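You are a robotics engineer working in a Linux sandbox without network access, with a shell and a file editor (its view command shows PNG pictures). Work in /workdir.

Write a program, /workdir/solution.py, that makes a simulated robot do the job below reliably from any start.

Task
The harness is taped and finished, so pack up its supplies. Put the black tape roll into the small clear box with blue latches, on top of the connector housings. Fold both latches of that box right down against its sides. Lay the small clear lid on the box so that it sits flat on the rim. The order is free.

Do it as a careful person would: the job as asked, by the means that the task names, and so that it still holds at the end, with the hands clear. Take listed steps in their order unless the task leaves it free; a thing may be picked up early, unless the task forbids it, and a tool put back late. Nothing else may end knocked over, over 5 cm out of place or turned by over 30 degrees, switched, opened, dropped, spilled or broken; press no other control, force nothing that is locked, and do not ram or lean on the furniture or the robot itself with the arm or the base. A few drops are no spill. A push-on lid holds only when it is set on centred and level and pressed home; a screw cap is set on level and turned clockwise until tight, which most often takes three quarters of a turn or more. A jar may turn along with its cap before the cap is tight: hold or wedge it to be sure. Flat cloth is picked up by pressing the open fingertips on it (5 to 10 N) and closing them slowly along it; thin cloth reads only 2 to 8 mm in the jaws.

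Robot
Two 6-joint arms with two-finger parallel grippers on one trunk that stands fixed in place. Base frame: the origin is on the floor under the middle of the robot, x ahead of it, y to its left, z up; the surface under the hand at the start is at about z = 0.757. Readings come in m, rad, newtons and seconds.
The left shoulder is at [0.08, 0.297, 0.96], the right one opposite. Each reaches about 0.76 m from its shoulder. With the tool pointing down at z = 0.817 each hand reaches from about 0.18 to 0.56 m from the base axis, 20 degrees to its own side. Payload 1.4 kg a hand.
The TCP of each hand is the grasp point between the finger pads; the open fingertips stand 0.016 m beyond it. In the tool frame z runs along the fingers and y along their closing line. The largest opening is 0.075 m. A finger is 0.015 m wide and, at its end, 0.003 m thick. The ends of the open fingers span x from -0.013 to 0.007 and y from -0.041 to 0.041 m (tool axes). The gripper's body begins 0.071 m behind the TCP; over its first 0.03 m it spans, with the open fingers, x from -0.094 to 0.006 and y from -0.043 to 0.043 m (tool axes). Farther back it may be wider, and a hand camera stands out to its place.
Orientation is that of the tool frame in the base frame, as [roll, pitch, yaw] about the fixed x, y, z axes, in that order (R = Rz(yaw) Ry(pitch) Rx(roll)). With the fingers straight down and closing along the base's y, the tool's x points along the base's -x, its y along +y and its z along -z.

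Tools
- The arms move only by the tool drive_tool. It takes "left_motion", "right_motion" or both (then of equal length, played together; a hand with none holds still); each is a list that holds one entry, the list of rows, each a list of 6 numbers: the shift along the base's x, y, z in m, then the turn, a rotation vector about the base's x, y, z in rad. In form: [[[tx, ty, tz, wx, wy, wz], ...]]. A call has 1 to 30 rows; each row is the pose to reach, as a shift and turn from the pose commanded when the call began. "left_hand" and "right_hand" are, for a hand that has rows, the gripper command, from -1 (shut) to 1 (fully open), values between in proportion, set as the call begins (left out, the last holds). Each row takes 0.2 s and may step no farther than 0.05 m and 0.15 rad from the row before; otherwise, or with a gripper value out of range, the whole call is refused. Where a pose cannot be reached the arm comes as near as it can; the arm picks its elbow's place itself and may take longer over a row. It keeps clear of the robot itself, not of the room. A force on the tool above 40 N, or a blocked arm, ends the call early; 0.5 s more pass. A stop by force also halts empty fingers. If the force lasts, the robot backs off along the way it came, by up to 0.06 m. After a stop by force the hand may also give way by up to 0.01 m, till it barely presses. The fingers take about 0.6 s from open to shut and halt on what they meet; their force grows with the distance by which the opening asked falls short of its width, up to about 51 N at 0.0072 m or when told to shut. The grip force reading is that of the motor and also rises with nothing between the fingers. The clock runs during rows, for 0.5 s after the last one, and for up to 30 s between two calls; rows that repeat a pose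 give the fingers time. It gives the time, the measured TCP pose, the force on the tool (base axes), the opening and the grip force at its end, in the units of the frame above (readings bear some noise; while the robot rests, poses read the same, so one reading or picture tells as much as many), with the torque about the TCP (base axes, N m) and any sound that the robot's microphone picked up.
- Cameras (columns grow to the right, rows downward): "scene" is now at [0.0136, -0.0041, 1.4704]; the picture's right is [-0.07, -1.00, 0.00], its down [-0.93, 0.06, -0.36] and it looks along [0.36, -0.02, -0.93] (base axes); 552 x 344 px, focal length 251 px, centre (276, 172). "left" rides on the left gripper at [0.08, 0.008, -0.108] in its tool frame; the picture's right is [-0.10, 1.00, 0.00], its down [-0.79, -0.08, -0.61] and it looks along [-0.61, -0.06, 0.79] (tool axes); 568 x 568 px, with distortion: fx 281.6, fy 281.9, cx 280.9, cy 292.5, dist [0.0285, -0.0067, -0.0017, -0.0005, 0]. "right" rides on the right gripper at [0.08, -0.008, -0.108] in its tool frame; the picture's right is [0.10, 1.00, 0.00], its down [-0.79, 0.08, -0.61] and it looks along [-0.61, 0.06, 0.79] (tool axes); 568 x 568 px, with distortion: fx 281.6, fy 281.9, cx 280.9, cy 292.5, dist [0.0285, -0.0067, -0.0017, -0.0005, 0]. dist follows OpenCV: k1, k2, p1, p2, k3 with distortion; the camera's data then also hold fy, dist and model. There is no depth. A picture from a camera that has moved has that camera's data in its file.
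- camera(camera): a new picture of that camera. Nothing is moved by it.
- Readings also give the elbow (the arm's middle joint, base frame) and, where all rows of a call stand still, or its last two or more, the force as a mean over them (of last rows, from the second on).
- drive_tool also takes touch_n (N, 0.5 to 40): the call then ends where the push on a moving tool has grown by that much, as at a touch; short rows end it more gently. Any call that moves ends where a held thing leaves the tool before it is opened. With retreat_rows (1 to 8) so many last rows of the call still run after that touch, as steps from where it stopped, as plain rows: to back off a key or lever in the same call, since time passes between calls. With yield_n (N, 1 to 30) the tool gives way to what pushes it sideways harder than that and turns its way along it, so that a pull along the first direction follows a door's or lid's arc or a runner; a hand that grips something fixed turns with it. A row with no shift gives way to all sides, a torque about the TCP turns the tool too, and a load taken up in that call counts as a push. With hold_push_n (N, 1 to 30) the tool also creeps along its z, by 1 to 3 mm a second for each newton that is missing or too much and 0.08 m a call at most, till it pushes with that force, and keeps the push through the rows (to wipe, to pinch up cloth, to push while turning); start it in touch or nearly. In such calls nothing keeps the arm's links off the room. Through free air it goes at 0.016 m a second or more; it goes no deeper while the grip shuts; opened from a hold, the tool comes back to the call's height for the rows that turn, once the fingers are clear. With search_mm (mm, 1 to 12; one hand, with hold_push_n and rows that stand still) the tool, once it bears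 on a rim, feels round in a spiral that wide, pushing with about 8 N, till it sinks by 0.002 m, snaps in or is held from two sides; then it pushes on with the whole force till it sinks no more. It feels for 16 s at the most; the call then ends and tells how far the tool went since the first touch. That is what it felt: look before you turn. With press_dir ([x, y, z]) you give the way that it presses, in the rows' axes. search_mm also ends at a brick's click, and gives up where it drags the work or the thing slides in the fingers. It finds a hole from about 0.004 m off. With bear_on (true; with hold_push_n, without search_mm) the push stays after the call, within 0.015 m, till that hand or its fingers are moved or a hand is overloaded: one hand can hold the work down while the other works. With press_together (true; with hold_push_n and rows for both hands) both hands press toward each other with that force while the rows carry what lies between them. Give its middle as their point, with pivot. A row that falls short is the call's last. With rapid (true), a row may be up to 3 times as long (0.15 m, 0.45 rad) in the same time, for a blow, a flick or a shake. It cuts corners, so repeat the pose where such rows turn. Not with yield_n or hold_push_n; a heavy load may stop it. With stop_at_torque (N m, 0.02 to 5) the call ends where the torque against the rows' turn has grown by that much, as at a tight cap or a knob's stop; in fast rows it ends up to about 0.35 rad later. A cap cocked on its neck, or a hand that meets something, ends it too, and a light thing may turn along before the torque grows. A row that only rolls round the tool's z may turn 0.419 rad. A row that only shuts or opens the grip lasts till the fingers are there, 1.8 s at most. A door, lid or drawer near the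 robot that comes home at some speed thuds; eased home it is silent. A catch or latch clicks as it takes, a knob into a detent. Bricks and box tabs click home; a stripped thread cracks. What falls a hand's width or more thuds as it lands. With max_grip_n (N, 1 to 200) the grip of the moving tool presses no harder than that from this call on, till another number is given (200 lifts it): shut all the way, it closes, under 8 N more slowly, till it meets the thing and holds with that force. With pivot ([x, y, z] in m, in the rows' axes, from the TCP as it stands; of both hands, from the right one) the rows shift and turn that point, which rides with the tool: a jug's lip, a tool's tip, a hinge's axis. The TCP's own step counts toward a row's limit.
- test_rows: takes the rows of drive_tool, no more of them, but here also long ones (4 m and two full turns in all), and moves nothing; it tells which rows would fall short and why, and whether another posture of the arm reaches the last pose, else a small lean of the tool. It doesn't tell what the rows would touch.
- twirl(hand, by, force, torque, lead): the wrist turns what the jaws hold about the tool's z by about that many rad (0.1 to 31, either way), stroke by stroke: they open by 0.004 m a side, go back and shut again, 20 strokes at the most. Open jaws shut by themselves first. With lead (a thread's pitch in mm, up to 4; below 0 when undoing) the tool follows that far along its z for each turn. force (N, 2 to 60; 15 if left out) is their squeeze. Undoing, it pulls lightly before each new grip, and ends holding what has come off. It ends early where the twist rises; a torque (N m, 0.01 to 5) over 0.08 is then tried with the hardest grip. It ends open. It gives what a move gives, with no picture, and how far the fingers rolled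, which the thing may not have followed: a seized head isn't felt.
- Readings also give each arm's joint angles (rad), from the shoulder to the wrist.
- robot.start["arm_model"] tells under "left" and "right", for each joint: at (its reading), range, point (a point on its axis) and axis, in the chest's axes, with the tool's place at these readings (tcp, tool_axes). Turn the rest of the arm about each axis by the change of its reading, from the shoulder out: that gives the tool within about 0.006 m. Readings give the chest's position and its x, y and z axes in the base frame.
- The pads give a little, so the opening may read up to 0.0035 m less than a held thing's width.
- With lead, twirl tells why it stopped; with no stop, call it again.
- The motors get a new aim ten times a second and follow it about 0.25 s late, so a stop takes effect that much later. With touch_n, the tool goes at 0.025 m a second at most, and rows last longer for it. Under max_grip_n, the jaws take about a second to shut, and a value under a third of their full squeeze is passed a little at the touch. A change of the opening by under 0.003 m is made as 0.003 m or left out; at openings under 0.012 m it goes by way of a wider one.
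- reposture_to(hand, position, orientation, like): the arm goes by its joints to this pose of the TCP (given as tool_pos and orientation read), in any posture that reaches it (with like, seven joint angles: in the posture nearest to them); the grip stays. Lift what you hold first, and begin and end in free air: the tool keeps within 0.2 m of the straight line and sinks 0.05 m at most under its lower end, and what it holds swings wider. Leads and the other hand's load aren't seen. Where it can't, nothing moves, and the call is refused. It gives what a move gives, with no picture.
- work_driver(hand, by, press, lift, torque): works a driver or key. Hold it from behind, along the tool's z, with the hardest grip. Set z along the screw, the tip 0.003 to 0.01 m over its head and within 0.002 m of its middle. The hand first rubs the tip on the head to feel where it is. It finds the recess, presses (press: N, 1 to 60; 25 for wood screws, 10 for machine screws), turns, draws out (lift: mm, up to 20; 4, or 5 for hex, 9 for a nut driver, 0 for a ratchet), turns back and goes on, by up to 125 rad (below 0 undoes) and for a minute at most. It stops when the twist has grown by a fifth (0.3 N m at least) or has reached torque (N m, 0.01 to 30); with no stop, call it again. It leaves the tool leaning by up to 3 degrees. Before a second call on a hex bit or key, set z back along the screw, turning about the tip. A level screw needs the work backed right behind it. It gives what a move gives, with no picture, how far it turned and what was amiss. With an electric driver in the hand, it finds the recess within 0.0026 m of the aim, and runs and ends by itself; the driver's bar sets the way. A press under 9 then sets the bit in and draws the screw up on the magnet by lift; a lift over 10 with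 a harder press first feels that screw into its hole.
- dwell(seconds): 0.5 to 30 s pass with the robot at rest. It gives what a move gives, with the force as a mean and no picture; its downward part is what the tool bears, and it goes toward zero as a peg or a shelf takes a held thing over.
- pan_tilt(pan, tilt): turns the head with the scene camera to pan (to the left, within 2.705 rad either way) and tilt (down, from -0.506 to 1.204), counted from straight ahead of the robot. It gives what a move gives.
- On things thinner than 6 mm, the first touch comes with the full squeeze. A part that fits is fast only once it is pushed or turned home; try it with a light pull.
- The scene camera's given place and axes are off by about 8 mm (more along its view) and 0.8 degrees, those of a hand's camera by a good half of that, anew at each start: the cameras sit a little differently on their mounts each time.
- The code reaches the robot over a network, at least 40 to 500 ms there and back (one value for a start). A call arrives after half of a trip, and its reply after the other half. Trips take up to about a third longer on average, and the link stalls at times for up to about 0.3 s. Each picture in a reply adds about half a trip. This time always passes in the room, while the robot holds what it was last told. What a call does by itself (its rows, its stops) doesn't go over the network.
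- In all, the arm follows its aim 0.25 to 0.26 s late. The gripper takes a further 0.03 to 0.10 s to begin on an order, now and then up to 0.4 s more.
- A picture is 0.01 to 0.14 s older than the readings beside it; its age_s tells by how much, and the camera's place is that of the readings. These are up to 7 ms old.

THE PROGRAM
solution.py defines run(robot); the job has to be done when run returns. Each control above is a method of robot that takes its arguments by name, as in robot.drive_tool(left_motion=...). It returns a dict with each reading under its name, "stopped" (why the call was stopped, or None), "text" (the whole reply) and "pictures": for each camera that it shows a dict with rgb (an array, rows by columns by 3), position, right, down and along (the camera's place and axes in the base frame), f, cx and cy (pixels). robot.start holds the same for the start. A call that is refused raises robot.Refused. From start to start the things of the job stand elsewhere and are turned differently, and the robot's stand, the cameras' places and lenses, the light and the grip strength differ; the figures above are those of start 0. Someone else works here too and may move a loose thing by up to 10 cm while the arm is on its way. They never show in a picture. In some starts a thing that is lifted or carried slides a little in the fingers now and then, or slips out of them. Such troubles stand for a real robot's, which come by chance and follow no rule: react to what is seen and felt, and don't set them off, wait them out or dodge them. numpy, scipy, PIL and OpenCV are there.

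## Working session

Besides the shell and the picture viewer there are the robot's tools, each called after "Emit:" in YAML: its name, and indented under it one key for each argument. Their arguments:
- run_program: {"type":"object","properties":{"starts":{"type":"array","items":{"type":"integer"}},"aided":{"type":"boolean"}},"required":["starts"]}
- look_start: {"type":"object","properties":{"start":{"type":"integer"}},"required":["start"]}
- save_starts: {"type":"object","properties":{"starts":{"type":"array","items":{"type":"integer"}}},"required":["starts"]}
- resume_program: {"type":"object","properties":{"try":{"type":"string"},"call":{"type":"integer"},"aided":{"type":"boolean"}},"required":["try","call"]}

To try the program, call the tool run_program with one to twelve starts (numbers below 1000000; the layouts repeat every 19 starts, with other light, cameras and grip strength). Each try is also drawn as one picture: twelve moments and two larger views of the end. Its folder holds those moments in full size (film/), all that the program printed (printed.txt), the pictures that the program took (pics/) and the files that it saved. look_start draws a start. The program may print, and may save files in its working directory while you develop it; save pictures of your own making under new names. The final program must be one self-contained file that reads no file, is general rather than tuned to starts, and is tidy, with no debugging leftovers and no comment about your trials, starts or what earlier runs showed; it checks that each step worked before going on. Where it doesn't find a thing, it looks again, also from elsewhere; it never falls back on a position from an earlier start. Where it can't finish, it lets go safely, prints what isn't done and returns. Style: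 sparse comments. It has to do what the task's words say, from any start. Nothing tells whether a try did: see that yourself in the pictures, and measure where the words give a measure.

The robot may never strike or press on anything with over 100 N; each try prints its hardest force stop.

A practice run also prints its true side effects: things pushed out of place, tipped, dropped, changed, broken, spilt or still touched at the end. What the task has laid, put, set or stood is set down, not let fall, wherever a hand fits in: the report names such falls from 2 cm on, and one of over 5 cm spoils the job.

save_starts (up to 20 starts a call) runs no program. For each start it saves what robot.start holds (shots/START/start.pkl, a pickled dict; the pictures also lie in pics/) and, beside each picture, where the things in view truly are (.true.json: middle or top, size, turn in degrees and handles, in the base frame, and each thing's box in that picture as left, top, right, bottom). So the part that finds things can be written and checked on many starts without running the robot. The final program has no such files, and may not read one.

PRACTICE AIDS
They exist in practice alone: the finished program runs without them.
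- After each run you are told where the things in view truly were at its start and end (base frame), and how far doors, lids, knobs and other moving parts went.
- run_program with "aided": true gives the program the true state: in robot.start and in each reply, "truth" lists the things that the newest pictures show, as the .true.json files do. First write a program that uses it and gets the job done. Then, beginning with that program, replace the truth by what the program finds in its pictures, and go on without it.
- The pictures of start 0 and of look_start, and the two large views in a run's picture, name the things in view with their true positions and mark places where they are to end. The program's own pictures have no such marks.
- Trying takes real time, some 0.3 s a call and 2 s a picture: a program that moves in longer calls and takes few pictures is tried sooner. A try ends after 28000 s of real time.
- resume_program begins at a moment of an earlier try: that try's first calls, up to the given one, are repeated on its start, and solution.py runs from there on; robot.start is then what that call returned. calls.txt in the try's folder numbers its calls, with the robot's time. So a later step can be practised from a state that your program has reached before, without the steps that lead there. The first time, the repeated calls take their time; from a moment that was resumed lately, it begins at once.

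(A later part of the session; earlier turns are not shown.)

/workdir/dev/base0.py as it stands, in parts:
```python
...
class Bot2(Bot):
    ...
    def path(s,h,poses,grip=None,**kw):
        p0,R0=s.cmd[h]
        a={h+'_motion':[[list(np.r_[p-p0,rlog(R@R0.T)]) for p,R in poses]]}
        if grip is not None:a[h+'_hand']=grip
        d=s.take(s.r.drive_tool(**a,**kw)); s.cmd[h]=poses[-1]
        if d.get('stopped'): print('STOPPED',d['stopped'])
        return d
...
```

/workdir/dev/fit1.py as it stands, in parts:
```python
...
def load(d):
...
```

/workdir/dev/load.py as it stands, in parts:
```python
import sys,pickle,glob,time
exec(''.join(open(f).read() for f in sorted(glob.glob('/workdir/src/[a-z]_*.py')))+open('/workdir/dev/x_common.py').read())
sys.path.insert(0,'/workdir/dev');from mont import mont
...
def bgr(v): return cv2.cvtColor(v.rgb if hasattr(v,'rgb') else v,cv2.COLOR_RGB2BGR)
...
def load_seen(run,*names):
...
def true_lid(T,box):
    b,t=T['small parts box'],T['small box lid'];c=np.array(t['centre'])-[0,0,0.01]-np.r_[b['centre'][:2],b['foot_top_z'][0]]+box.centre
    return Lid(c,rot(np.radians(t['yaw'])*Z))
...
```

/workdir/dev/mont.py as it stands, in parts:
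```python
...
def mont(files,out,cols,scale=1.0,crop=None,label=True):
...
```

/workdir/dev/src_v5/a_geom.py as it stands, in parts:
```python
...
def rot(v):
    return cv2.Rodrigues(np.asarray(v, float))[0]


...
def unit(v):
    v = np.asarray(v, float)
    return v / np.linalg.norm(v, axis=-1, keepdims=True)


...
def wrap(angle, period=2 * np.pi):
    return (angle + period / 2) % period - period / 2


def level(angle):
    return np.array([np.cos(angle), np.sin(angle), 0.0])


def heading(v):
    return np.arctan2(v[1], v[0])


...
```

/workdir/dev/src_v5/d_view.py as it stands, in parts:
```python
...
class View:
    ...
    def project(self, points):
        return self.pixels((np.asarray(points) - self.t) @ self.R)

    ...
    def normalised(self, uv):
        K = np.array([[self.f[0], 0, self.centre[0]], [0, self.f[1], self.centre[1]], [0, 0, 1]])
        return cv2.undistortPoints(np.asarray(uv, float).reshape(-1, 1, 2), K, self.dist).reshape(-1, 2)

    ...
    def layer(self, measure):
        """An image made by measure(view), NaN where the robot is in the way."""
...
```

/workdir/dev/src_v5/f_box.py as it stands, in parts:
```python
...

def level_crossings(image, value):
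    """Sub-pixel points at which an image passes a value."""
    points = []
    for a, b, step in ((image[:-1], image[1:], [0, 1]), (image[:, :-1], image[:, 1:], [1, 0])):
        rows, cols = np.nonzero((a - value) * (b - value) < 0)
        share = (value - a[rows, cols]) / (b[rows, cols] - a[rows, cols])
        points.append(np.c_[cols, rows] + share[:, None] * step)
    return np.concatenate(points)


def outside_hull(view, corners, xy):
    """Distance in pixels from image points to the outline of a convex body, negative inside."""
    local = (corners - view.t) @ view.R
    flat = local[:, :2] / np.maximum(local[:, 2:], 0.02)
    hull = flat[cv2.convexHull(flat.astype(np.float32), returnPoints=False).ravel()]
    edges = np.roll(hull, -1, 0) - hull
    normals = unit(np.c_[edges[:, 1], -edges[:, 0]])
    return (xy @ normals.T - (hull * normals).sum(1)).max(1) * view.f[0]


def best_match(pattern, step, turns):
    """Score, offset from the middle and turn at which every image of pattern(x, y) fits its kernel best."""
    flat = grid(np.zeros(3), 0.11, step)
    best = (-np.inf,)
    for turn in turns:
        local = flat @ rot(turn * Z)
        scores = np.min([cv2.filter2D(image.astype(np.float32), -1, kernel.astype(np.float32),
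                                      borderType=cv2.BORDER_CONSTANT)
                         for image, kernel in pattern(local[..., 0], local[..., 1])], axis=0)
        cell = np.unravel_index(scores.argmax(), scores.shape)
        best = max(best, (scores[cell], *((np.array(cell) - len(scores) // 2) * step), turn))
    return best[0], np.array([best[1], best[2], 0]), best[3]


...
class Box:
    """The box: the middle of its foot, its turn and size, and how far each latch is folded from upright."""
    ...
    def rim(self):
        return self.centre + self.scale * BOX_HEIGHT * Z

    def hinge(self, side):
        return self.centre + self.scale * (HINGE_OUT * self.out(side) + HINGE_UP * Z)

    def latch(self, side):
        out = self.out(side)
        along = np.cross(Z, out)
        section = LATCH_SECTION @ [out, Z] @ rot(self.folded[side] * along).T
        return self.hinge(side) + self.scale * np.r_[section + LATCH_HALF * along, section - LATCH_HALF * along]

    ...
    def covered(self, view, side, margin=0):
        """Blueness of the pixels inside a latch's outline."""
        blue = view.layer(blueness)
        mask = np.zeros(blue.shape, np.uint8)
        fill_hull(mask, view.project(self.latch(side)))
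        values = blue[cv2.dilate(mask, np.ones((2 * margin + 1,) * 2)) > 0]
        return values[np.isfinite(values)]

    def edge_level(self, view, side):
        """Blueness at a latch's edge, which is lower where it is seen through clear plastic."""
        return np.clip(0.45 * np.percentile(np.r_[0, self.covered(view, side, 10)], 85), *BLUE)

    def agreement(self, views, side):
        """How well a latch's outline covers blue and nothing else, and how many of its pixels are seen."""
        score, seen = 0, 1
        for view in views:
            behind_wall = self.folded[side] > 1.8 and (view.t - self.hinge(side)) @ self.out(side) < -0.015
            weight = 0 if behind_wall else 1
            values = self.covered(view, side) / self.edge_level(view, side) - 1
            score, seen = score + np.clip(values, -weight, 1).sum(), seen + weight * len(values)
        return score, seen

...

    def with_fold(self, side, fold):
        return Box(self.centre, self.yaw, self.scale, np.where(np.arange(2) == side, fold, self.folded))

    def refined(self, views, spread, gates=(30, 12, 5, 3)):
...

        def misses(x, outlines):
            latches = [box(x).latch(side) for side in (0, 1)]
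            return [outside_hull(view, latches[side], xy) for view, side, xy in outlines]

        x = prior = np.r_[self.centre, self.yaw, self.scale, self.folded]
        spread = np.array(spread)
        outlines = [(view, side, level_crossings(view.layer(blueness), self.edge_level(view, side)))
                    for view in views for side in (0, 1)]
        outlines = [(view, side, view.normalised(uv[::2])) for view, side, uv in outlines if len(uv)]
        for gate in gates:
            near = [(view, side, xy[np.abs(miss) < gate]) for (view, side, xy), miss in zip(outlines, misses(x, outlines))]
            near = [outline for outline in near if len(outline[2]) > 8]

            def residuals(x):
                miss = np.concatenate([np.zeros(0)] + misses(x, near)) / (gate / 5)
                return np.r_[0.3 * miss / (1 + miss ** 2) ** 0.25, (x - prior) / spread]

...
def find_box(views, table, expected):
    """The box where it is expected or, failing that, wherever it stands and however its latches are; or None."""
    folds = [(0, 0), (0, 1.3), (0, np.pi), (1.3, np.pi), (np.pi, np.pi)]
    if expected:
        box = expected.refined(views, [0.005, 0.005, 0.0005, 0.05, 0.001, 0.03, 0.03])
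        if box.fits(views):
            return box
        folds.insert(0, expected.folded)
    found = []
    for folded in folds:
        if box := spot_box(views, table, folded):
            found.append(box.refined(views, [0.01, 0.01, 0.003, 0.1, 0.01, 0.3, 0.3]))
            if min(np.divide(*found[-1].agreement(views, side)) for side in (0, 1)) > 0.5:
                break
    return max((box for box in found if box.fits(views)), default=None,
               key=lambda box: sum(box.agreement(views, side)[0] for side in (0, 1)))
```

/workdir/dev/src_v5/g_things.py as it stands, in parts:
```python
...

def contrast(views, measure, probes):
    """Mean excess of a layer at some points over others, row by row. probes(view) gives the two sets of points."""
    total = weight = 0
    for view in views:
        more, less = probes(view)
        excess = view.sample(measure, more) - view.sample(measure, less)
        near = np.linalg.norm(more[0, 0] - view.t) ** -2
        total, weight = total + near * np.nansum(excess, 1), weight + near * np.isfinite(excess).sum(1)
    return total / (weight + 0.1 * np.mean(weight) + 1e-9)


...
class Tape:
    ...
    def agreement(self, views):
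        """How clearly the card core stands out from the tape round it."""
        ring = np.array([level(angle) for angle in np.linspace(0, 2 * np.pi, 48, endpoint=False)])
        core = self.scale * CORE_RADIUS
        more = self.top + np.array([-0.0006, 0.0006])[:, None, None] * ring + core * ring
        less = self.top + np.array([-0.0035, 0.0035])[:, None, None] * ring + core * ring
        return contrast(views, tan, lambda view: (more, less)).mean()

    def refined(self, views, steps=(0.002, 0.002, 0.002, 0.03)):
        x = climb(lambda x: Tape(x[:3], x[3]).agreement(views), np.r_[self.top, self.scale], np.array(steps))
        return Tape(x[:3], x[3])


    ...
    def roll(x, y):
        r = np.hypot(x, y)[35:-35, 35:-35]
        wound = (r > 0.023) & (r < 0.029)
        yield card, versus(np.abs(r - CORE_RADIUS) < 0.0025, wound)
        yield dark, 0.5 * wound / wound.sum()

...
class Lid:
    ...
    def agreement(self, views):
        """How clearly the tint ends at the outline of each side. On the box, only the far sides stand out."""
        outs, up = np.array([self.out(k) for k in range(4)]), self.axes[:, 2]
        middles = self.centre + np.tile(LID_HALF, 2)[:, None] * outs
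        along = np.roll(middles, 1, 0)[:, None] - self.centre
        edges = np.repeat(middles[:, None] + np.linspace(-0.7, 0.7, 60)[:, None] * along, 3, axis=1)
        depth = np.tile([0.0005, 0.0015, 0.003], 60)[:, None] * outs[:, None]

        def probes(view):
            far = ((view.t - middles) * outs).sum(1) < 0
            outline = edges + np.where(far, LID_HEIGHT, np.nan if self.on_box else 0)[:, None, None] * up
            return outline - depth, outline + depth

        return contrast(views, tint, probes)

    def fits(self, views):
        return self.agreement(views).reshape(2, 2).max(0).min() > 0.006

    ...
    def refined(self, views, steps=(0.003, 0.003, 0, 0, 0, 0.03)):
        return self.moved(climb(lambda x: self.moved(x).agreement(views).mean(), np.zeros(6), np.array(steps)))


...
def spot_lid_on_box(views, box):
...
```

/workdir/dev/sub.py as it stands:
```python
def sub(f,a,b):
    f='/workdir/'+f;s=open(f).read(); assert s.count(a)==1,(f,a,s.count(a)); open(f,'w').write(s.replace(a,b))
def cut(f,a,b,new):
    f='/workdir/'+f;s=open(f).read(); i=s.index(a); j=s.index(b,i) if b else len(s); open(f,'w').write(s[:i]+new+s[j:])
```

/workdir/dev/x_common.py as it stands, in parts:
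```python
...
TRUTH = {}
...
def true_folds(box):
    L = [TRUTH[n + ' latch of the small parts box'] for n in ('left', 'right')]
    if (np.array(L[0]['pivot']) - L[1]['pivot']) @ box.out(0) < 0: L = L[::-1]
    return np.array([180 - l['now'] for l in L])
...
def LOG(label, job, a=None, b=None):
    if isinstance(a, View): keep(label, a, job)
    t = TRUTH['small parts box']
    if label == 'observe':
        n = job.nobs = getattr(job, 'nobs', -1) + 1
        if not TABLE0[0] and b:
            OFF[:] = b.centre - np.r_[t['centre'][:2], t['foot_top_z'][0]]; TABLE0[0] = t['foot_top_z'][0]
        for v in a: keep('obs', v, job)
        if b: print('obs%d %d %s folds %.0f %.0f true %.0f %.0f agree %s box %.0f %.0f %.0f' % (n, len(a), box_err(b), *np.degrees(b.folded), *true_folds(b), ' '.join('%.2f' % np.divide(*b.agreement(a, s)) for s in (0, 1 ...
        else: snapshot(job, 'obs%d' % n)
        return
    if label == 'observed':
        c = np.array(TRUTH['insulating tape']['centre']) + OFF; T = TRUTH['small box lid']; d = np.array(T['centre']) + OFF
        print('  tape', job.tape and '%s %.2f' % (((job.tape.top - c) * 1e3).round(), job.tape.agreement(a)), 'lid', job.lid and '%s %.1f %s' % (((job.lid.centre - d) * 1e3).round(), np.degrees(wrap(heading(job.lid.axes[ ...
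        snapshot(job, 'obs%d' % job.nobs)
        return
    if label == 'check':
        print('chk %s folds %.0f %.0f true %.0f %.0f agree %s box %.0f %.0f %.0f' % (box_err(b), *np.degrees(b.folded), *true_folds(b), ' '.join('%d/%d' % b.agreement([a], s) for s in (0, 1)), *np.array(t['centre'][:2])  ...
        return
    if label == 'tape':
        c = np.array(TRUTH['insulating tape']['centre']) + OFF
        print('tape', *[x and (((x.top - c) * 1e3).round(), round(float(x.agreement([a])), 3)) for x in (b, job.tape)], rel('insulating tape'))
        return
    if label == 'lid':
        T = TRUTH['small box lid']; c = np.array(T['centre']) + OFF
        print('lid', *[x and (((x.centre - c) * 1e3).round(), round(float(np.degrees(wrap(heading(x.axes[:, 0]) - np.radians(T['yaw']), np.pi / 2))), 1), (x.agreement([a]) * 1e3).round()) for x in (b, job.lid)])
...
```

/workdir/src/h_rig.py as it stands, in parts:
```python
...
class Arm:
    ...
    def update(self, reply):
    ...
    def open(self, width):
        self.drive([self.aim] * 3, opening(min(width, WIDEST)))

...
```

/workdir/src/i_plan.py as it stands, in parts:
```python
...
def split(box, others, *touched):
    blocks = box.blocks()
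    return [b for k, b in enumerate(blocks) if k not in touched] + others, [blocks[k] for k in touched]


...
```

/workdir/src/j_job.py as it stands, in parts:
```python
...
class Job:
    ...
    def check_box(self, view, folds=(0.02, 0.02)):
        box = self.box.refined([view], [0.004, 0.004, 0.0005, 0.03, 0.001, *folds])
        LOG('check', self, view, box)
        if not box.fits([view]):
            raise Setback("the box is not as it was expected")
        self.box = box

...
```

View /workdir/pics/t41.png

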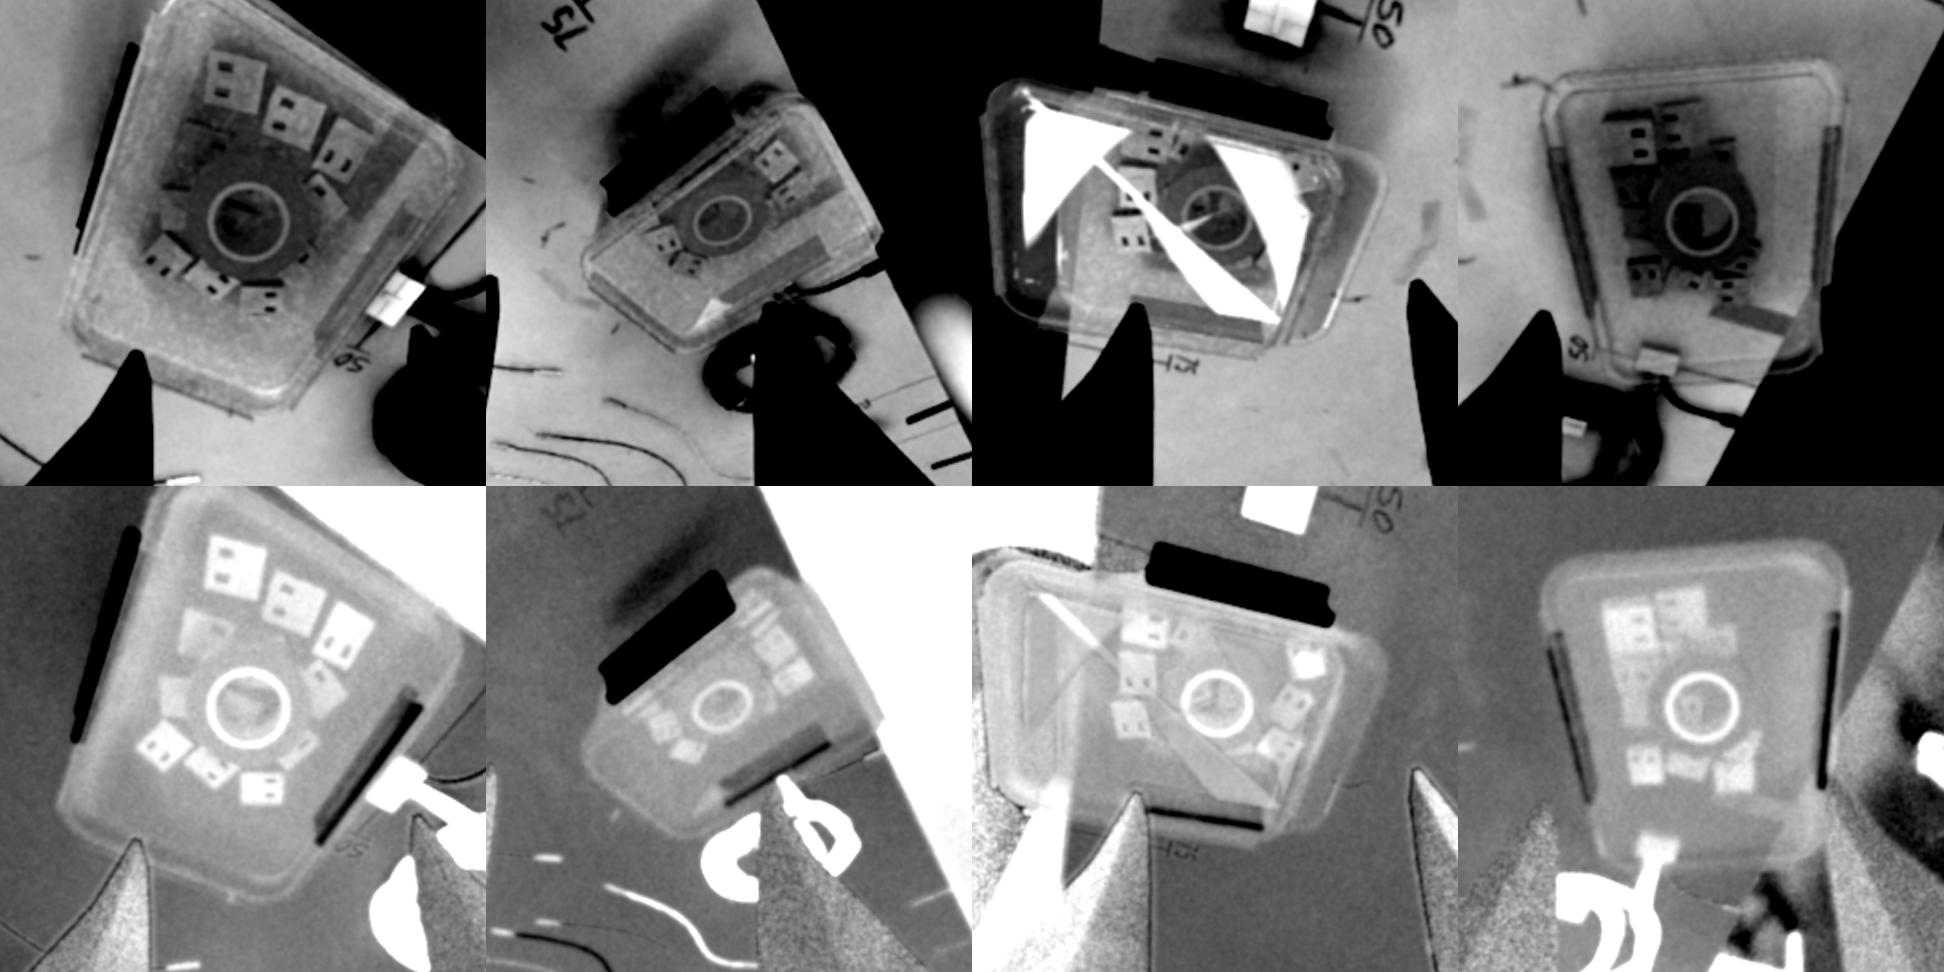

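```bash
cd /workdir && export OMP_NUM_THREADS=1 OPENBLAS_NUM_THREADS=1 && python3 - <<'E'
import sys;sys.path.insert(0,'dev')
from sub import *
sub('src/g_things.py','''def contrast(views, measure, probes):
    """Mean excess of a layer at some points over others, row by row. probes(view) gives the two sets of points."""''','''def contrast(views, measure, place, probes):
    """Mean excess of a layer at some points over others, row by row. probes(view) gives the two sets of points."""''')
sub('src/g_things.py','np.linalg.norm(more[0, 0] - view.t) ** -2','np.linalg.norm(place - view.t) ** -2')
sub('src/g_things.py','contrast(views, tan, lambda','contrast(views, tan, self.top, lambda')
sub('src/g_things.py','contrast(views, tint, probes)','contrast(views, tint, self.centre, probes)')
E
cat > dev/t42.py <<'E'
exec(open('/workdir/dev/load.py').read())
for run,ns in (('033_start0',range(4,16)),('033_start1',range(8,16))):
  for n in ns:
    S=[s for s in load_seen(run,'obs%d'%n) if s[0]=='obs']
    if not S: continue
    V=[s[1] for s in S];T=S[-1][2];D=S[0][4]
    box=Box(None,0);box.__dict__.update(D['job']['box'][1])
    tl=true_lid(T,box);tl.on_box=True
    t=time.time();l=spot_lid_on_box(V,box).refined(V)
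    print(run,n,len(V),'true',((tl.centre-box.rim())@rot(box.yaw*Z)*1e3).round(),tl.agreement(V)*1e3,'err',((l.centre-tl.centre)@rot(box.yaw*Z)*1e3),np.degrees(wrap(heading(l.axes[:,0])-heading(tl.axes[:,0]),np.pi)).round(1),l.agreement(V)*1e3,l.fits(V),round(time.time()-t,1))
E
python3 dev/t42.py
```

```text
033_start0 4 8 true [-2. -1. -0.] [12.   0.  26.2 15.7] err [0.6 0.9 0. ] 0.6 [12.2  0.  29.  16.5] True 1.2
033_start0 5 12 true [-2. -1. -0.] [ 15.4 -14.8  24.6  14.5] err [  1.4 -26.7   0. ] 1.1 [11.7 12.6 19.2 -0.4] True 1.8
033_start0 6 8 true [-0. 27.  0.] [11.4 -0.7 26.4 14.3] err [-0.1 -1.2 -0. ] -0.9 [11.7  5.1 25.5 15.3] True 1.2
033_start0 7 12 true [-0. 27.  0.] [11.1  0.  27.8 12.1] err [14.7 -1.3 -0.1] 1.3 [ 1.5  0.  34.1 14.7] True 1.8
033_start0 8 12 true [-0. 27.  0.] [ 9.1  0.  29.4  7.8] err [-1.7 -2.1 -0.1] -0.6 [10.7 -0.2 38.4 11.6] True 1.8
033_start0 9 4 true [ 0. 27.  0.] [11.7  0.  28.  19.8] err [ 0. -1. -0.] 0.9 [11.3  4.7 28.6 20.3] True 0.6
033_start0 10 12 true [-0. 27.  0.] [-1.3  0.  37.  13.2] err [-1.4  0.2 -0.1] -0.4 [16.5  0.  39.2 13. ] True 1.8
033_start0 11 12 true [-0. 27.  0.] [ 7.   0.  29.  18.5] err [-1.4 -0.4 -0.1] 0.6 [10.9  0.  44.5 19.3] True 1.8
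033_start0 12 4 true [1. 1. 0.] [14.2  0.  29.8 20.9] err [ 2.5  2.4 -0.1] 2.8 [11.5 32.3 16.6 12.4] True 0.7
033_start0 13 12 true [1. 1. 0.] [ 7.5  0.  29.5 11.5] err [-0.3  0.6 -0.1] -0.6 [ 8.1  0.  30.3 11.4] True 1.8
033_start0 14 12 true [1. 1. 0.] [12.7 -8.2 22.4 10.2] err [ 0.8  1.5 -0.1] -0.4 [10.6 -1.7 32.4 11.6] True 1.8
033_start0 15 8 true [ 0. 11.  0.] [13.6  0.  19.8 14.5] err [ 1.   0.1 -0.1] 0.4 [ 7.2  0.  34.6 14.6] True 1.2
033_start1 8 4 true [1. 1. 0.] [-0.1  8.7 17.7 23.5] err [-8.  -1.4 -0.3] -1.6 [58.3 27.8  0.6  9.1] True 0.6
033_start1 9 12 true [1. 1. 0.] [ 5.4 10.8  0.  22.3] err [ 3.  -0.8 -0.3] 0.6 [ 0.  25.5  8.8 12.4] True 1.9
033_start1 10 4 true [1. 1. 0.] [ 1.9 10.2  0.6 19.3] err [-10.6  -1.5  -0.2] -0.2 [48.7 27.1 -0.7 12.4] True 0.7
033_start1 11 12 true [1. 1. 0.] [ 7.5  2.7  0.  18.8] err [ 3.1 -0.5 -0.3] 1.3 [ 0.  30.2  9.5  2.4] True 2.0
033_start1 12 12 true [1. 1. 0.] [ 1.3  3.   0.  24. ] err [ 3.5 -1.2 -0.3] -0.6 [ 0.  30.8  7.8  3.8] True 1.8
033_start1 13 12 true [1. 1. 0.] [ 7.3  2.8 -1.8 18.6] err [-6.6 -0.8 -0.4] -1.6 [39.7 18.7  1.8  3.2] True 1.9
033_start1 14 12 true [1. 1. 0.] [ 1.   3.2  0.  11.5] err [-9.4 -2.7 -0.4] 0.5 [29.4 29.8 -1.2  0.9] True 1.9
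```

```bash
cd /workdir && export OMP_NUM_THREADS=1 OPENBLAS_NUM_THREADS=1 && cat >> dev/load.py <<'E'
def draw_box(im,v,b,col):
    for s in (0,1):
        uv=v.project(b.latch(s));uv=uv[uv[:,0]>-5000]
        if len(uv)>2: cv2.polylines(im,[cv2.convexHull(np.round(uv*8).astype(np.int32))],True,col,1,cv2.LINE_AA,3)
def true_box(T,D,like):
    b=T['small parts box'];TRUTH.update(T)
    return Box(np.r_[b['centre'][:2],D['table0']]+D['off'],like.yaw+wrap(np.radians(b['yaw'])-like.yaw,np.pi),like.scale,np.radians(true_folds(like)))
E
cat > dev/t43.py <<'E'
exec(open('/workdir/dev/load.py').read())
ims=[]
for run,n,ks in (('033_start1','obs2',(0,)),('033_start7','obs1',(0,1)),('033_start1','obs3',(8,9,10))):
    S=[s for s in load_seen(run,n) if s[0]=='check']
    for k in ks:
        label,v,T,O,D=S[k]
        im=bgr(v);b=O['box'];r=b.refined([v],[0.004, 0.004, 0.0005, 0.03, 0.001,.02,.02]);tb=true_box(T,D,b)
        draw_box(im,v,b,(0,255,255));draw_box(im,v,r,(0,0,255));draw_box(im,v,tb,(0,255,0));ims.append(im)
        print(run,n,k,(b.centre-tb.centre)*1e3,(r.centre-tb.centre)*1e3,[r.agreement([v],s) for s in (0,1)])
mont(ims,'/workdir/pics/t43.png',3)
E
python3 dev/t43.py
```

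```text
033_start1 obs2 0 [ 0.5 -1.2 -1.9] [ 0.2 -3.3 -0.3] [(np.float32(-2634.7043), 5971), (np.float32(2386.7793), 4321)]
033_start7 obs1 0 [0. 0. 0.] [ 7.  -6.2  0.2] [(np.float32(13175.548), 14408), (np.float32(3679.5557), 4689)]
033_start7 obs1 1 [ 8.  -6.2  0.2] [ 7.1 -0.9  0.9] [(np.float32(-1004.43134), 1419), (np.float32(2484.2402), 5588)]
033_start1 obs3 8 [ 4.9  5.  -0.8] [2.1 6.9 0.3] [(np.float32(3179.598), 1), (np.float32(480.3294), 3058)]
033_start1 obs3 9 [5.1 7.9 0.3] [7.3 5.9 0.4] [(np.float32(1633.779), 1), (np.float32(847.0605), 2198)]
033_start1 obs3 10 [7.3 6.8 0.4] [10.9  3.5  1.9] [(np.float32(3436.918), 1), (np.float32(2288.5903), 3190)]
```

View /workdir/pics/t43.png

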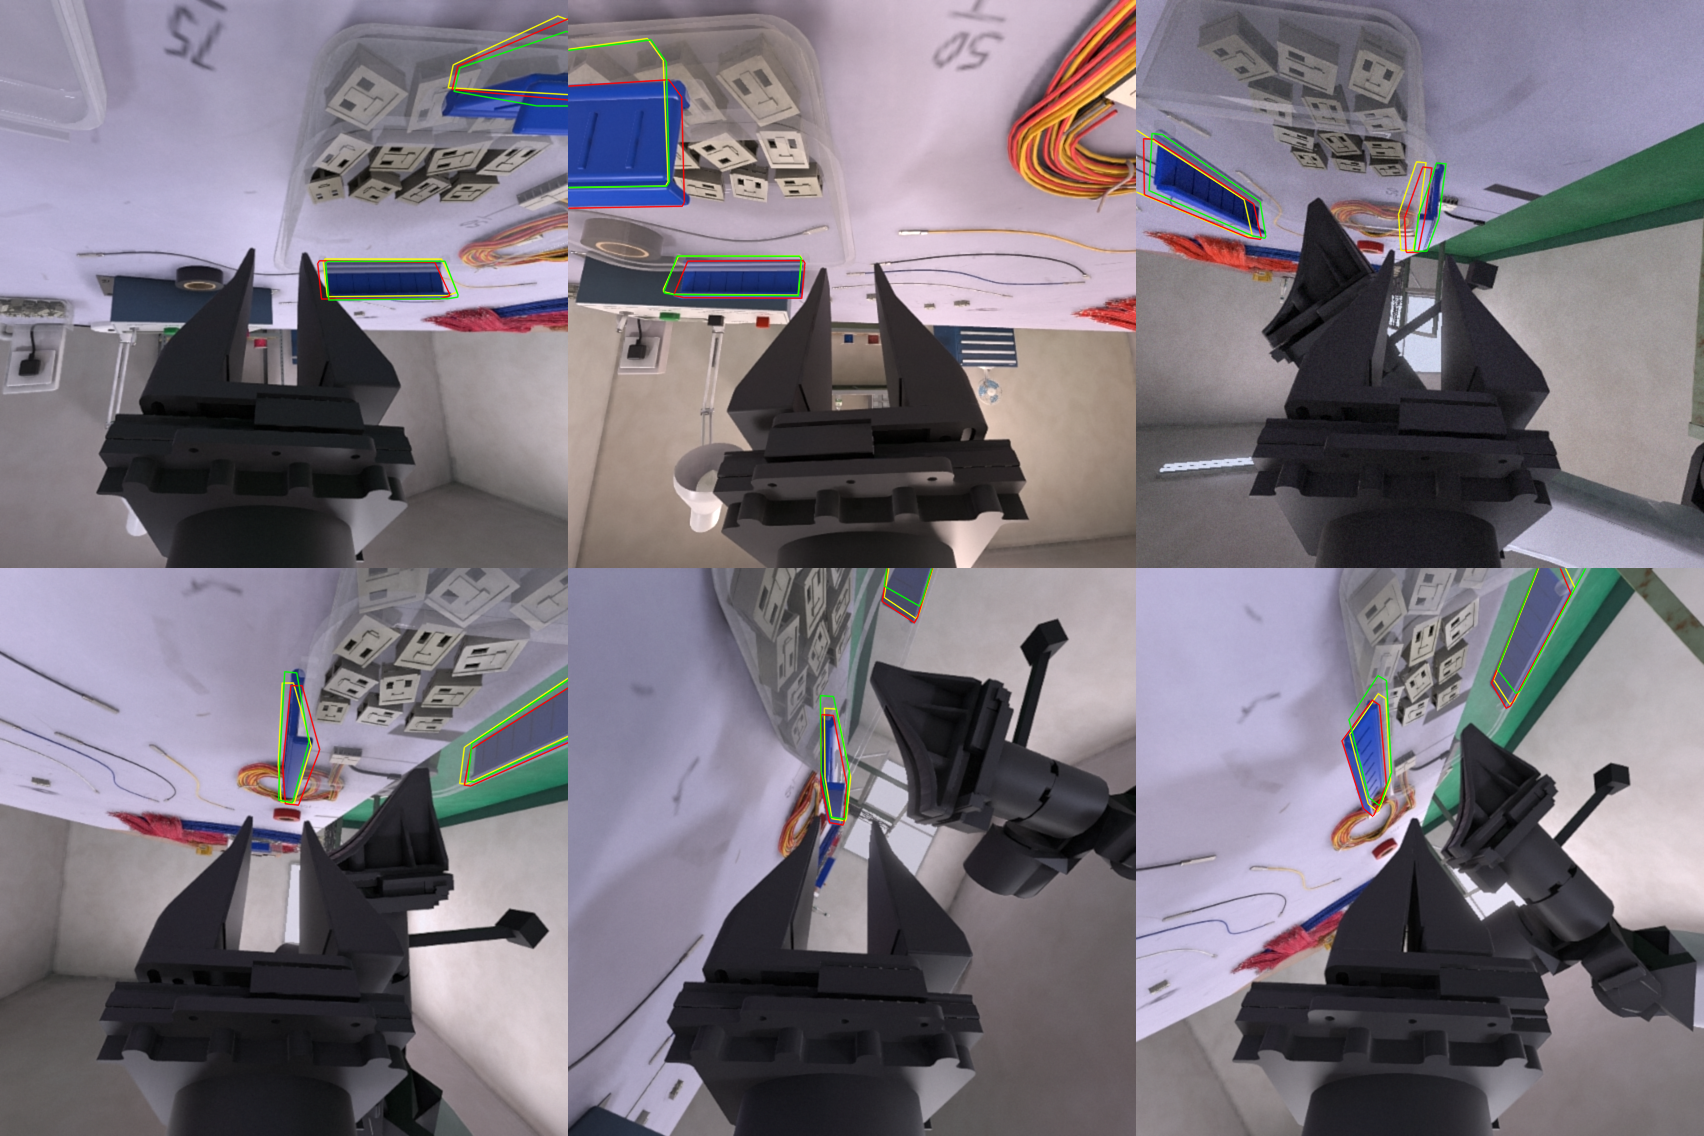

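```bash
cd /workdir && export OMP_NUM_THREADS=1 OPENBLAS_NUM_THREADS=1 && cat > dev/t44.py <<'E'
exec(open('/workdir/dev/load.py').read())
rng=np.random.default_rng(0);rows=[]
pat=sys.argv[1] if len(sys.argv)>1 else '033'
for f in sorted(glob.glob(f'/workdir/runs/{pat}_*/obs*_seen.pkl')):
    run,n=f.split('/')[-2],f.split('/')[-1][:-9]
    for k,(label,v,T,O,D) in enumerate([s for s in load_seen(run,n) if s[0]=='check']):
        tb=true_box(T,D,O['box'])
        for rep in range(3):
            b=Box(tb.centre+rng.normal(0,0.005,3)*[1,1,0],tb.yaw+rng.normal(0,0.03),tb.scale,tb.folded)
            r=b.refined([v],[0.004, 0.004, 0.0005, 0.03, 0.001,.02,.02])
            e=(r.centre-tb.centre)@rot(tb.yaw*Z)*1e3
            side=int(np.argmin([np.linalg.norm(tb.hinge(s)-v.tool_pose[0]) for s in (0,1)]))
            r2=b.with_fold(side,tb.folded[side]+rng.normal(0,0.15)).refined([v],[0.004, 0.004, 0.0005, 0.03, 0.001,*(0.02+0.2*np.eye(2)[side])])
            far=Box(tb.centre+rng.uniform(0.03,0.1)*level(rng.uniform(0,6.3)),tb.yaw+rng.normal(0,0.1),tb.scale,tb.folded)
            r3=far.refined([v],[0.004, 0.004, 0.0005, 0.03, 0.001,.02,.02])
            rows.append([*e[:2],np.degrees(r.yaw-tb.yaw),r.fits([v]),np.degrees(r2.folded-tb.folded)[side],r3.fits([v]) and np.linalg.norm(r3.centre-far.centre)<0.015])
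R=np.array(rows,float);print(len(R),'fits',R[:,3].mean().round(3).item(),'false',R[:,5].sum(),'pcts',np.percentile(np.abs(R[:,[0,1,2,4]]),[50,90,99],axis=0).T)
E
python3 dev/t44.py; python3 - <<'E'
import sys;sys.path.insert(0,'dev')
from sub import *
cut('src/f_box.py','def level_crossings','def best_match','''def level_crossings(image, value):
    """Sub-pixel points at which an image passes a value, and the directions in which it falls there."""
    slope = np.nan_to_num(np.dstack(np.gradient(cv2.blur(image, (3, 3)))[::-1]))
    found = []
    for a, b, step in ((image[:-1], image[1:], [0, 1]), (image[:, :-1], image[:, 1:], [1, 0])):
        rows, cols = np.nonzero((a - value) * (b - value) < 0)
        share = (value - a[rows, cols]) / (b[rows, cols] - a[rows, cols])
        found.append(np.c_[np.c_[cols, rows] + share[:, None] * step, -unit(slope[rows, cols] + 1e-9)])
    return np.hsplit(np.concatenate(found)[::2], 2)


def outside_hull(view, corners, xy, outward):
    """Distance in pixels from edge points to that part of a convex body's outline which faces as they do."""
    local = (corners - view.t) @ view.R
    flat = local[:, :2] / np.maximum(local[:, 2:], 0.02)
    hull = flat[cv2.convexHull(flat.astype(np.float32), returnPoints=False).ravel()]
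    edges = np.roll(hull, -1, 0) - hull
    normals = unit(np.c_[edges[:, 1], -edges[:, 0]])
    beyond = (xy @ normals.T - (hull * normals).sum(1)) * view.f[0]
    return (beyond - 30 * (outward @ normals.T < 0)).max(1)


''')
cut('src/f_box.py','        def misses(x, outlines):','            def residuals(x):','''        def misses(x, outlines):
            latches = [box(x).latch(side) for side in (0, 1)]
            return [outside_hull(view, latches[side], *np.hsplit(points, 2)) for view, side, points in outlines]

        x = prior = np.r_[self.centre, self.yaw, self.scale, self.folded]
        spread, outlines = np.array(spread), []
        for view, side in itertools.product(views, (0, 1)):
            uv, outward = level_crossings(view.layer(blueness), self.edge_level(view, side))
            if len(uv):
                outlines.append((view, side, np.c_[view.normalised(uv), outward]))
        for gate in gates:
            near = [(view, side, points[np.abs(miss) < gate])
                    for (view, side, points), miss in zip(outlines, misses(x, outlines))]
            near = [outline for outline in near if len(outline[2]) > 8]

''')
E
grep -n "level_crossings\|outside_hull" src/*.py; python3 dev/t44.py
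```

```text
204 fits 0.961 false 19.0 pcts [[ 1.2  4.8  9.1]
 [ 1.2  3.6  9.9]
 [ 0.4  1.2  2.2]
 [ 2.3 11.3 16.3]]
src/f_box.py:33:def level_crossings(image, value):
src/f_box.py:44:def outside_hull(view, corners, xy, outward):
src/f_box.py:153:            return [outside_hull(view, latches[side], *np.hsplit(points, 2)) for view, side, points in outlines]
src/f_box.py:158:            uv, outward = level_crossings(view.layer(blueness), self.edge_level(view, side))
204 fits 1.0 false 19.0 pcts [[ 1.1  4.5  9.1]
 [ 1.3  3.3 10. ]
 [ 0.4  1.1  1.9]
 [ 2.3 11.3 17.2]]
```

```bash
cd /workdir && export OMP_NUM_THREADS=1 OPENBLAS_NUM_THREADS=1 && cat > dev/t45.py <<'E'
exec(open('/workdir/dev/load.py').read())
rng=np.random.default_rng(0);rows=[]
pat=sys.argv[1] if len(sys.argv)>1 else '033'
def feat(r,v):
    out=[]
    for s in (0,1):
        lv=r.edge_level(v,s);a=r.covered(v,s);b=r.covered(v,s,3);c=r.covered(v,s,8)
        out.append([*r.agreement([v],s),(a>lv).sum(),len(a),(c>lv).sum()-(b>lv).sum(),len(c)-len(b)])
    return out
for f in sorted(glob.glob(f'/workdir/runs/{pat}_*/obs*_seen.pkl')):
    run,n=f.split('/')[-2],f.split('/')[-1][:-9]
    for k,(label,v,T,O,D) in enumerate([s for s in load_seen(run,n) if s[0]=='check']):
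        tb=true_box(T,D,O['box'])
        for rep in range(4):
            if rep<1: b=Box(tb.centre+rng.normal(0,0.004,3)*[1,1,0],tb.yaw+rng.normal(0,0.03),tb.scale,tb.folded)
            else: b=Box(tb.centre+rng.uniform(0.03,0.1)*level(rng.uniform(0,6.3)),tb.yaw+rng.normal(0,0.1),tb.scale,tb.folded)
            r=b.refined([v],[0.004, 0.004, 0.0005, 0.03, 0.001,.02,.02])
            if rep<1 or np.linalg.norm(r.centre-b.centre)<0.015: rows.append((rep<1,feat(r,v),r.fits([v]),run,n,k))
pickle.dump(rows,open('/tmp/t45.pkl','wb'))
E
python3 dev/t45.py; cat > dev/t46.py <<'E'
import pickle,numpy as np
np.set_printoptions(precision=2,suppress=True,linewidth=200)
rows=pickle.load(open('/tmp/t45.pkl','rb'));g=np.array([r[0] for r in rows]);F=np.array([r[1] for r in rows],float);ok=np.array([r[2] for r in rows])
tot=F[:,:,0].sum(1)/F[:,:,1].sum(1);cov=(F[:,:,2]+100)/(F[:,:,3]+100);spill=(F[:,:,4]/(F[:,:,5]+200))
print(g.sum(),(~g).sum(),(ok&~g).sum(),(~ok&g).sum())
print('tot good',np.sort(tot[g])[:10]);print('tot bad',np.sort(tot[~g&ok]))
print('mincov good',np.sort(cov.min(1)[g])[:10]);print('bad',np.sort(cov.min(1)[~g&ok]))
print('spill good',np.sort(spill.max(1)[g])[-10:]);print('bad',np.sort(spill.max(1)[~g&ok]))
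q=(cov-spill).min(1);print('q good',np.sort(q[g])[:10]);print('bad',np.sort(q[~g])[-20:])
q=(cov-spill).mean(1);print('qm good',np.sort(q[g])[:10]);print('bad',np.sort(q[~g])[-20:])
E
python3 dev/t46.py
```

```text
68 193 24 1
tot good [-0.26  0.35  0.36  0.48  0.54  0.59  0.61  0.63  0.64  0.65]
tot bad [   0.18    0.19    0.21    0.24    0.27    0.36    0.38    0.47    0.5     0.5     0.67    0.82    0.9     0.99    1.03    1.73    1.78    1.84    2.41    2.87  223.57  334.45 1285.   1401.87]
mincov good [0.02 0.57 0.62 0.65 0.65 0.67 0.72 0.72 0.73 0.73]
bad [0.03 0.05 0.13 0.18 0.19 0.24 0.28 0.34 0.43 0.45 0.48 0.51 0.51 0.51 0.55 0.56 0.57 0.58 0.6  0.63 0.65 0.67 0.69 0.7 ]
spill good [0.04 0.04 0.05 0.05 0.11 0.11 0.19 0.24 0.27 0.27]
bad [0.08 0.08 0.11 0.13 0.14 0.14 0.15 0.15 0.2  0.21 0.22 0.23 0.32 0.35 0.35 0.36 0.36 0.36 0.41 0.45 0.46 0.49 0.53 0.67]
q good [-0.08  0.39  0.49  0.54  0.57  0.59  0.61  0.65  0.7   0.72]
bad [0.28 0.28 0.3  0.32 0.32 0.33 0.34 0.35 0.36 0.4  0.42 0.43 0.43 0.44 0.47 0.49 0.51 0.56 0.57 0.59]
qm good [0.3  0.49 0.58 0.59 0.62 0.74 0.76 0.76 0.76 0.77]
bad [0.51 0.51 0.51 0.52 0.52 0.53 0.53 0.56 0.56 0.57 0.57 0.57 0.58 0.58 0.58 0.63 0.64 0.65 0.67 0.73]
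```

```bash
cd /workdir && export OMP_NUM_THREADS=1 OPENBLAS_NUM_THREADS=1 && python3 - <<'E'
import sys;sys.path.insert(0,'dev')
from sub import *
cut('src/f_box.py','    def agreement(self, views, side):','    def with_fold','''    def agreement(self, views, bare=False):
        """For each latch, its blue pixels and the share of blue inside its outline less that round it.

        Unless the box is known to be bare, a latch behind its wall may be hidden by the lid.
        """
        counts = np.zeros((4, 2))
        for view, side in itertools.product(views, (0, 1)):
            edge = self.edge_level(view, side)
            inside, near, far = (self.covered(view, side, margin) > edge for margin in (0, 3, 8))
            behind_wall = self.folded[side] > 1.8 and (view.t - self.hinge(side)) @ self.out(side) < -0.015
            expected = inside.sum() if behind_wall and not bare else len(inside)
            counts[:, side] += inside.sum(), expected, far.sum() - near.sum(), len(far) - len(near)
        return counts[0], (counts[0] + 100) / (counts[1] + 100) - counts[2] / (counts[3] + 200)

    def fits(self, views, bare=False):
        blue, share = self.agreement(views, bare)
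        return blue.sum() > 300 and share.min() > 0.38 and share.mean() > 0.55

''')
cut('src/f_box.py','            if min(np.divide(*found','','''            blue, share = found[-1].agreement(views, True)
            if blue.min() > 300 and share.min() > 0.7:
                break
    return max((box for box in found if box.fits(views)), default=None, key=lambda box: np.dot(*box.agreement(views)))
''')
sub('src/j_job.py','if not box.fits([view]):','if not box.fits([view], bare=True):')
sub('dev/x_common.py',"' '.join('%.2f' % np.divide(*b.agreement(a, s)) for s in (0, 1))","b.agreement(a)[1].round(2)")
sub('dev/x_common.py',"' '.join('%d/%d' % b.agreement([a], s) for s in (0, 1))","b.agreement([a], True)[1].round(2)")
E
cat > dev/t47.py <<'E'
exec(open('/workdir/dev/load.py').read())
np.set_printoptions(precision=2)
rng=np.random.default_rng(0)
for f in sorted(glob.glob(f'/workdir/runs/{sys.argv[1]}_*/obs*_seen.pkl'))[::int(sys.argv[2])]:
    run,n=f.split('/')[-2],f.split('/')[-1][:-9]
    S=[s for s in load_seen(run,n) if s[0]=='obs']
    if not S: continue
    V=[s[1] for s in S];T=S[-1][2];D=S[0][4]
    box=Box(None,0);box.__dict__.update(D['job']['box'][1]);tb=true_box(T,D,box)
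    far=Box(tb.centre+rng.uniform(0.02,0.1)*level(rng.uniform(0,6.3)),tb.yaw+rng.normal(0,0.1),tb.scale,tb.folded)
    t=time.time();r=find_box(V,D['job']['table'],far)
    print(run,n,len(V),box.agreement(V)[1],box.agreement(V,True)[1],r and ((r.centre-tb.centre)*1e3).round(),r and np.degrees(r.folded).round(),np.degrees(tb.folded).round(),round(time.time()-t,1))
E
python3 dev/t47.py 033 2
```

```text
033_start0 obs0 27 [0.85 0.92] [0.85 0.92] [-0. -0. -0.] [-3. -1.] [0. 0.] 3.9
033_start0 obs11 12 [1.   0.93] [0.22 0.83] [0. 1. 1.] [179. 177.] [180. 180.] 0.9
033_start0 obs13 12 [0.94 0.95] [0.42 0.75] [-0. -1.  1.] [158. 179.] [180. 180.] 6.4
033_start0 obs15 8 [0.93 0.93] [0.37 0.68] [-0. -1.  1.] [179. 177.] [180. 180.] 5.5
033_start0 obs2 8 [1.   0.93] [0.89 0.91] [ 0. -1.  1.] [179. 179.] [180. 180.] 1.9
033_start0 obs4 8 [0.93 0.94] [0.47 0.82] [ 2. -2.  1.] [178. 177.] [180. 180.] 0.7
033_start0 obs6 8 [0.95 0.94] [0.43 0.87] [-15.  12.   0.] [179. 178.] [180. 180.] 0.8
033_start0 obs8 12 [0.95 0.93] [0.19 0.87] None None [180. 180.] 3.9
033_start1 obs0 27 [0.91 0.84] [0.91 0.84] [0. 0. 0.] [ 0. -5.] [0. 0.] 3.5
033_start1 obs11 12 [0.88 1.  ] [0.87 0.1 ] None None [180. 180.] 3.6
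033_start1 obs13 12 [0.88 0.91] [0.81 0.12] None None [180. 180.] 3.6
033_start1 obs1 8 [0.84 0.9 ] [0.84 0.9 ] [ 1. -1. -4.] [53. -3.] [51.  0.] 1.4
033_start1 obs3 8 [0.78 0.93] [0.53 0.64] [ 3.  3. -2.] [194. 191.] [180. 180.] 5.5
033_start1 obs5 8 [0.77 0.96] [0.69 0.69] [ 9.  2. -3.] [163. 197.] [180. 180.] 5.6
033_start1 obs7 8 [0.93 0.98] [0.85 0.78] [-1. -1.  1.] [179. 176.] [180. 180.] 1.3
033_start1 obs9 12 [0.9  0.86] [0.85 0.21] None None [180. 180.] 3.8
033_start7 obs1 8 [0.88 0.87] [0.88 0.87] [ 1. -1.  1.] [ 3. -4.] [0. 0.] 0.6
033_start7 obs3 8 [0.96 0.88] [0.96 0.88] [ 0. -1. -1.] [141.  -2.] [136.   0.] 1.5
033_start7 obs5 8 [1.   0.93] [0.89 0.91] [ 3.  2. -1.] [181. 177.] [180. 180.] 0.6
033_start7 obs7 8 [0.92 1.  ] [0.92 0.86] [-1. -0.  0.] [180. 175.] [180. 180.] 1.5
```

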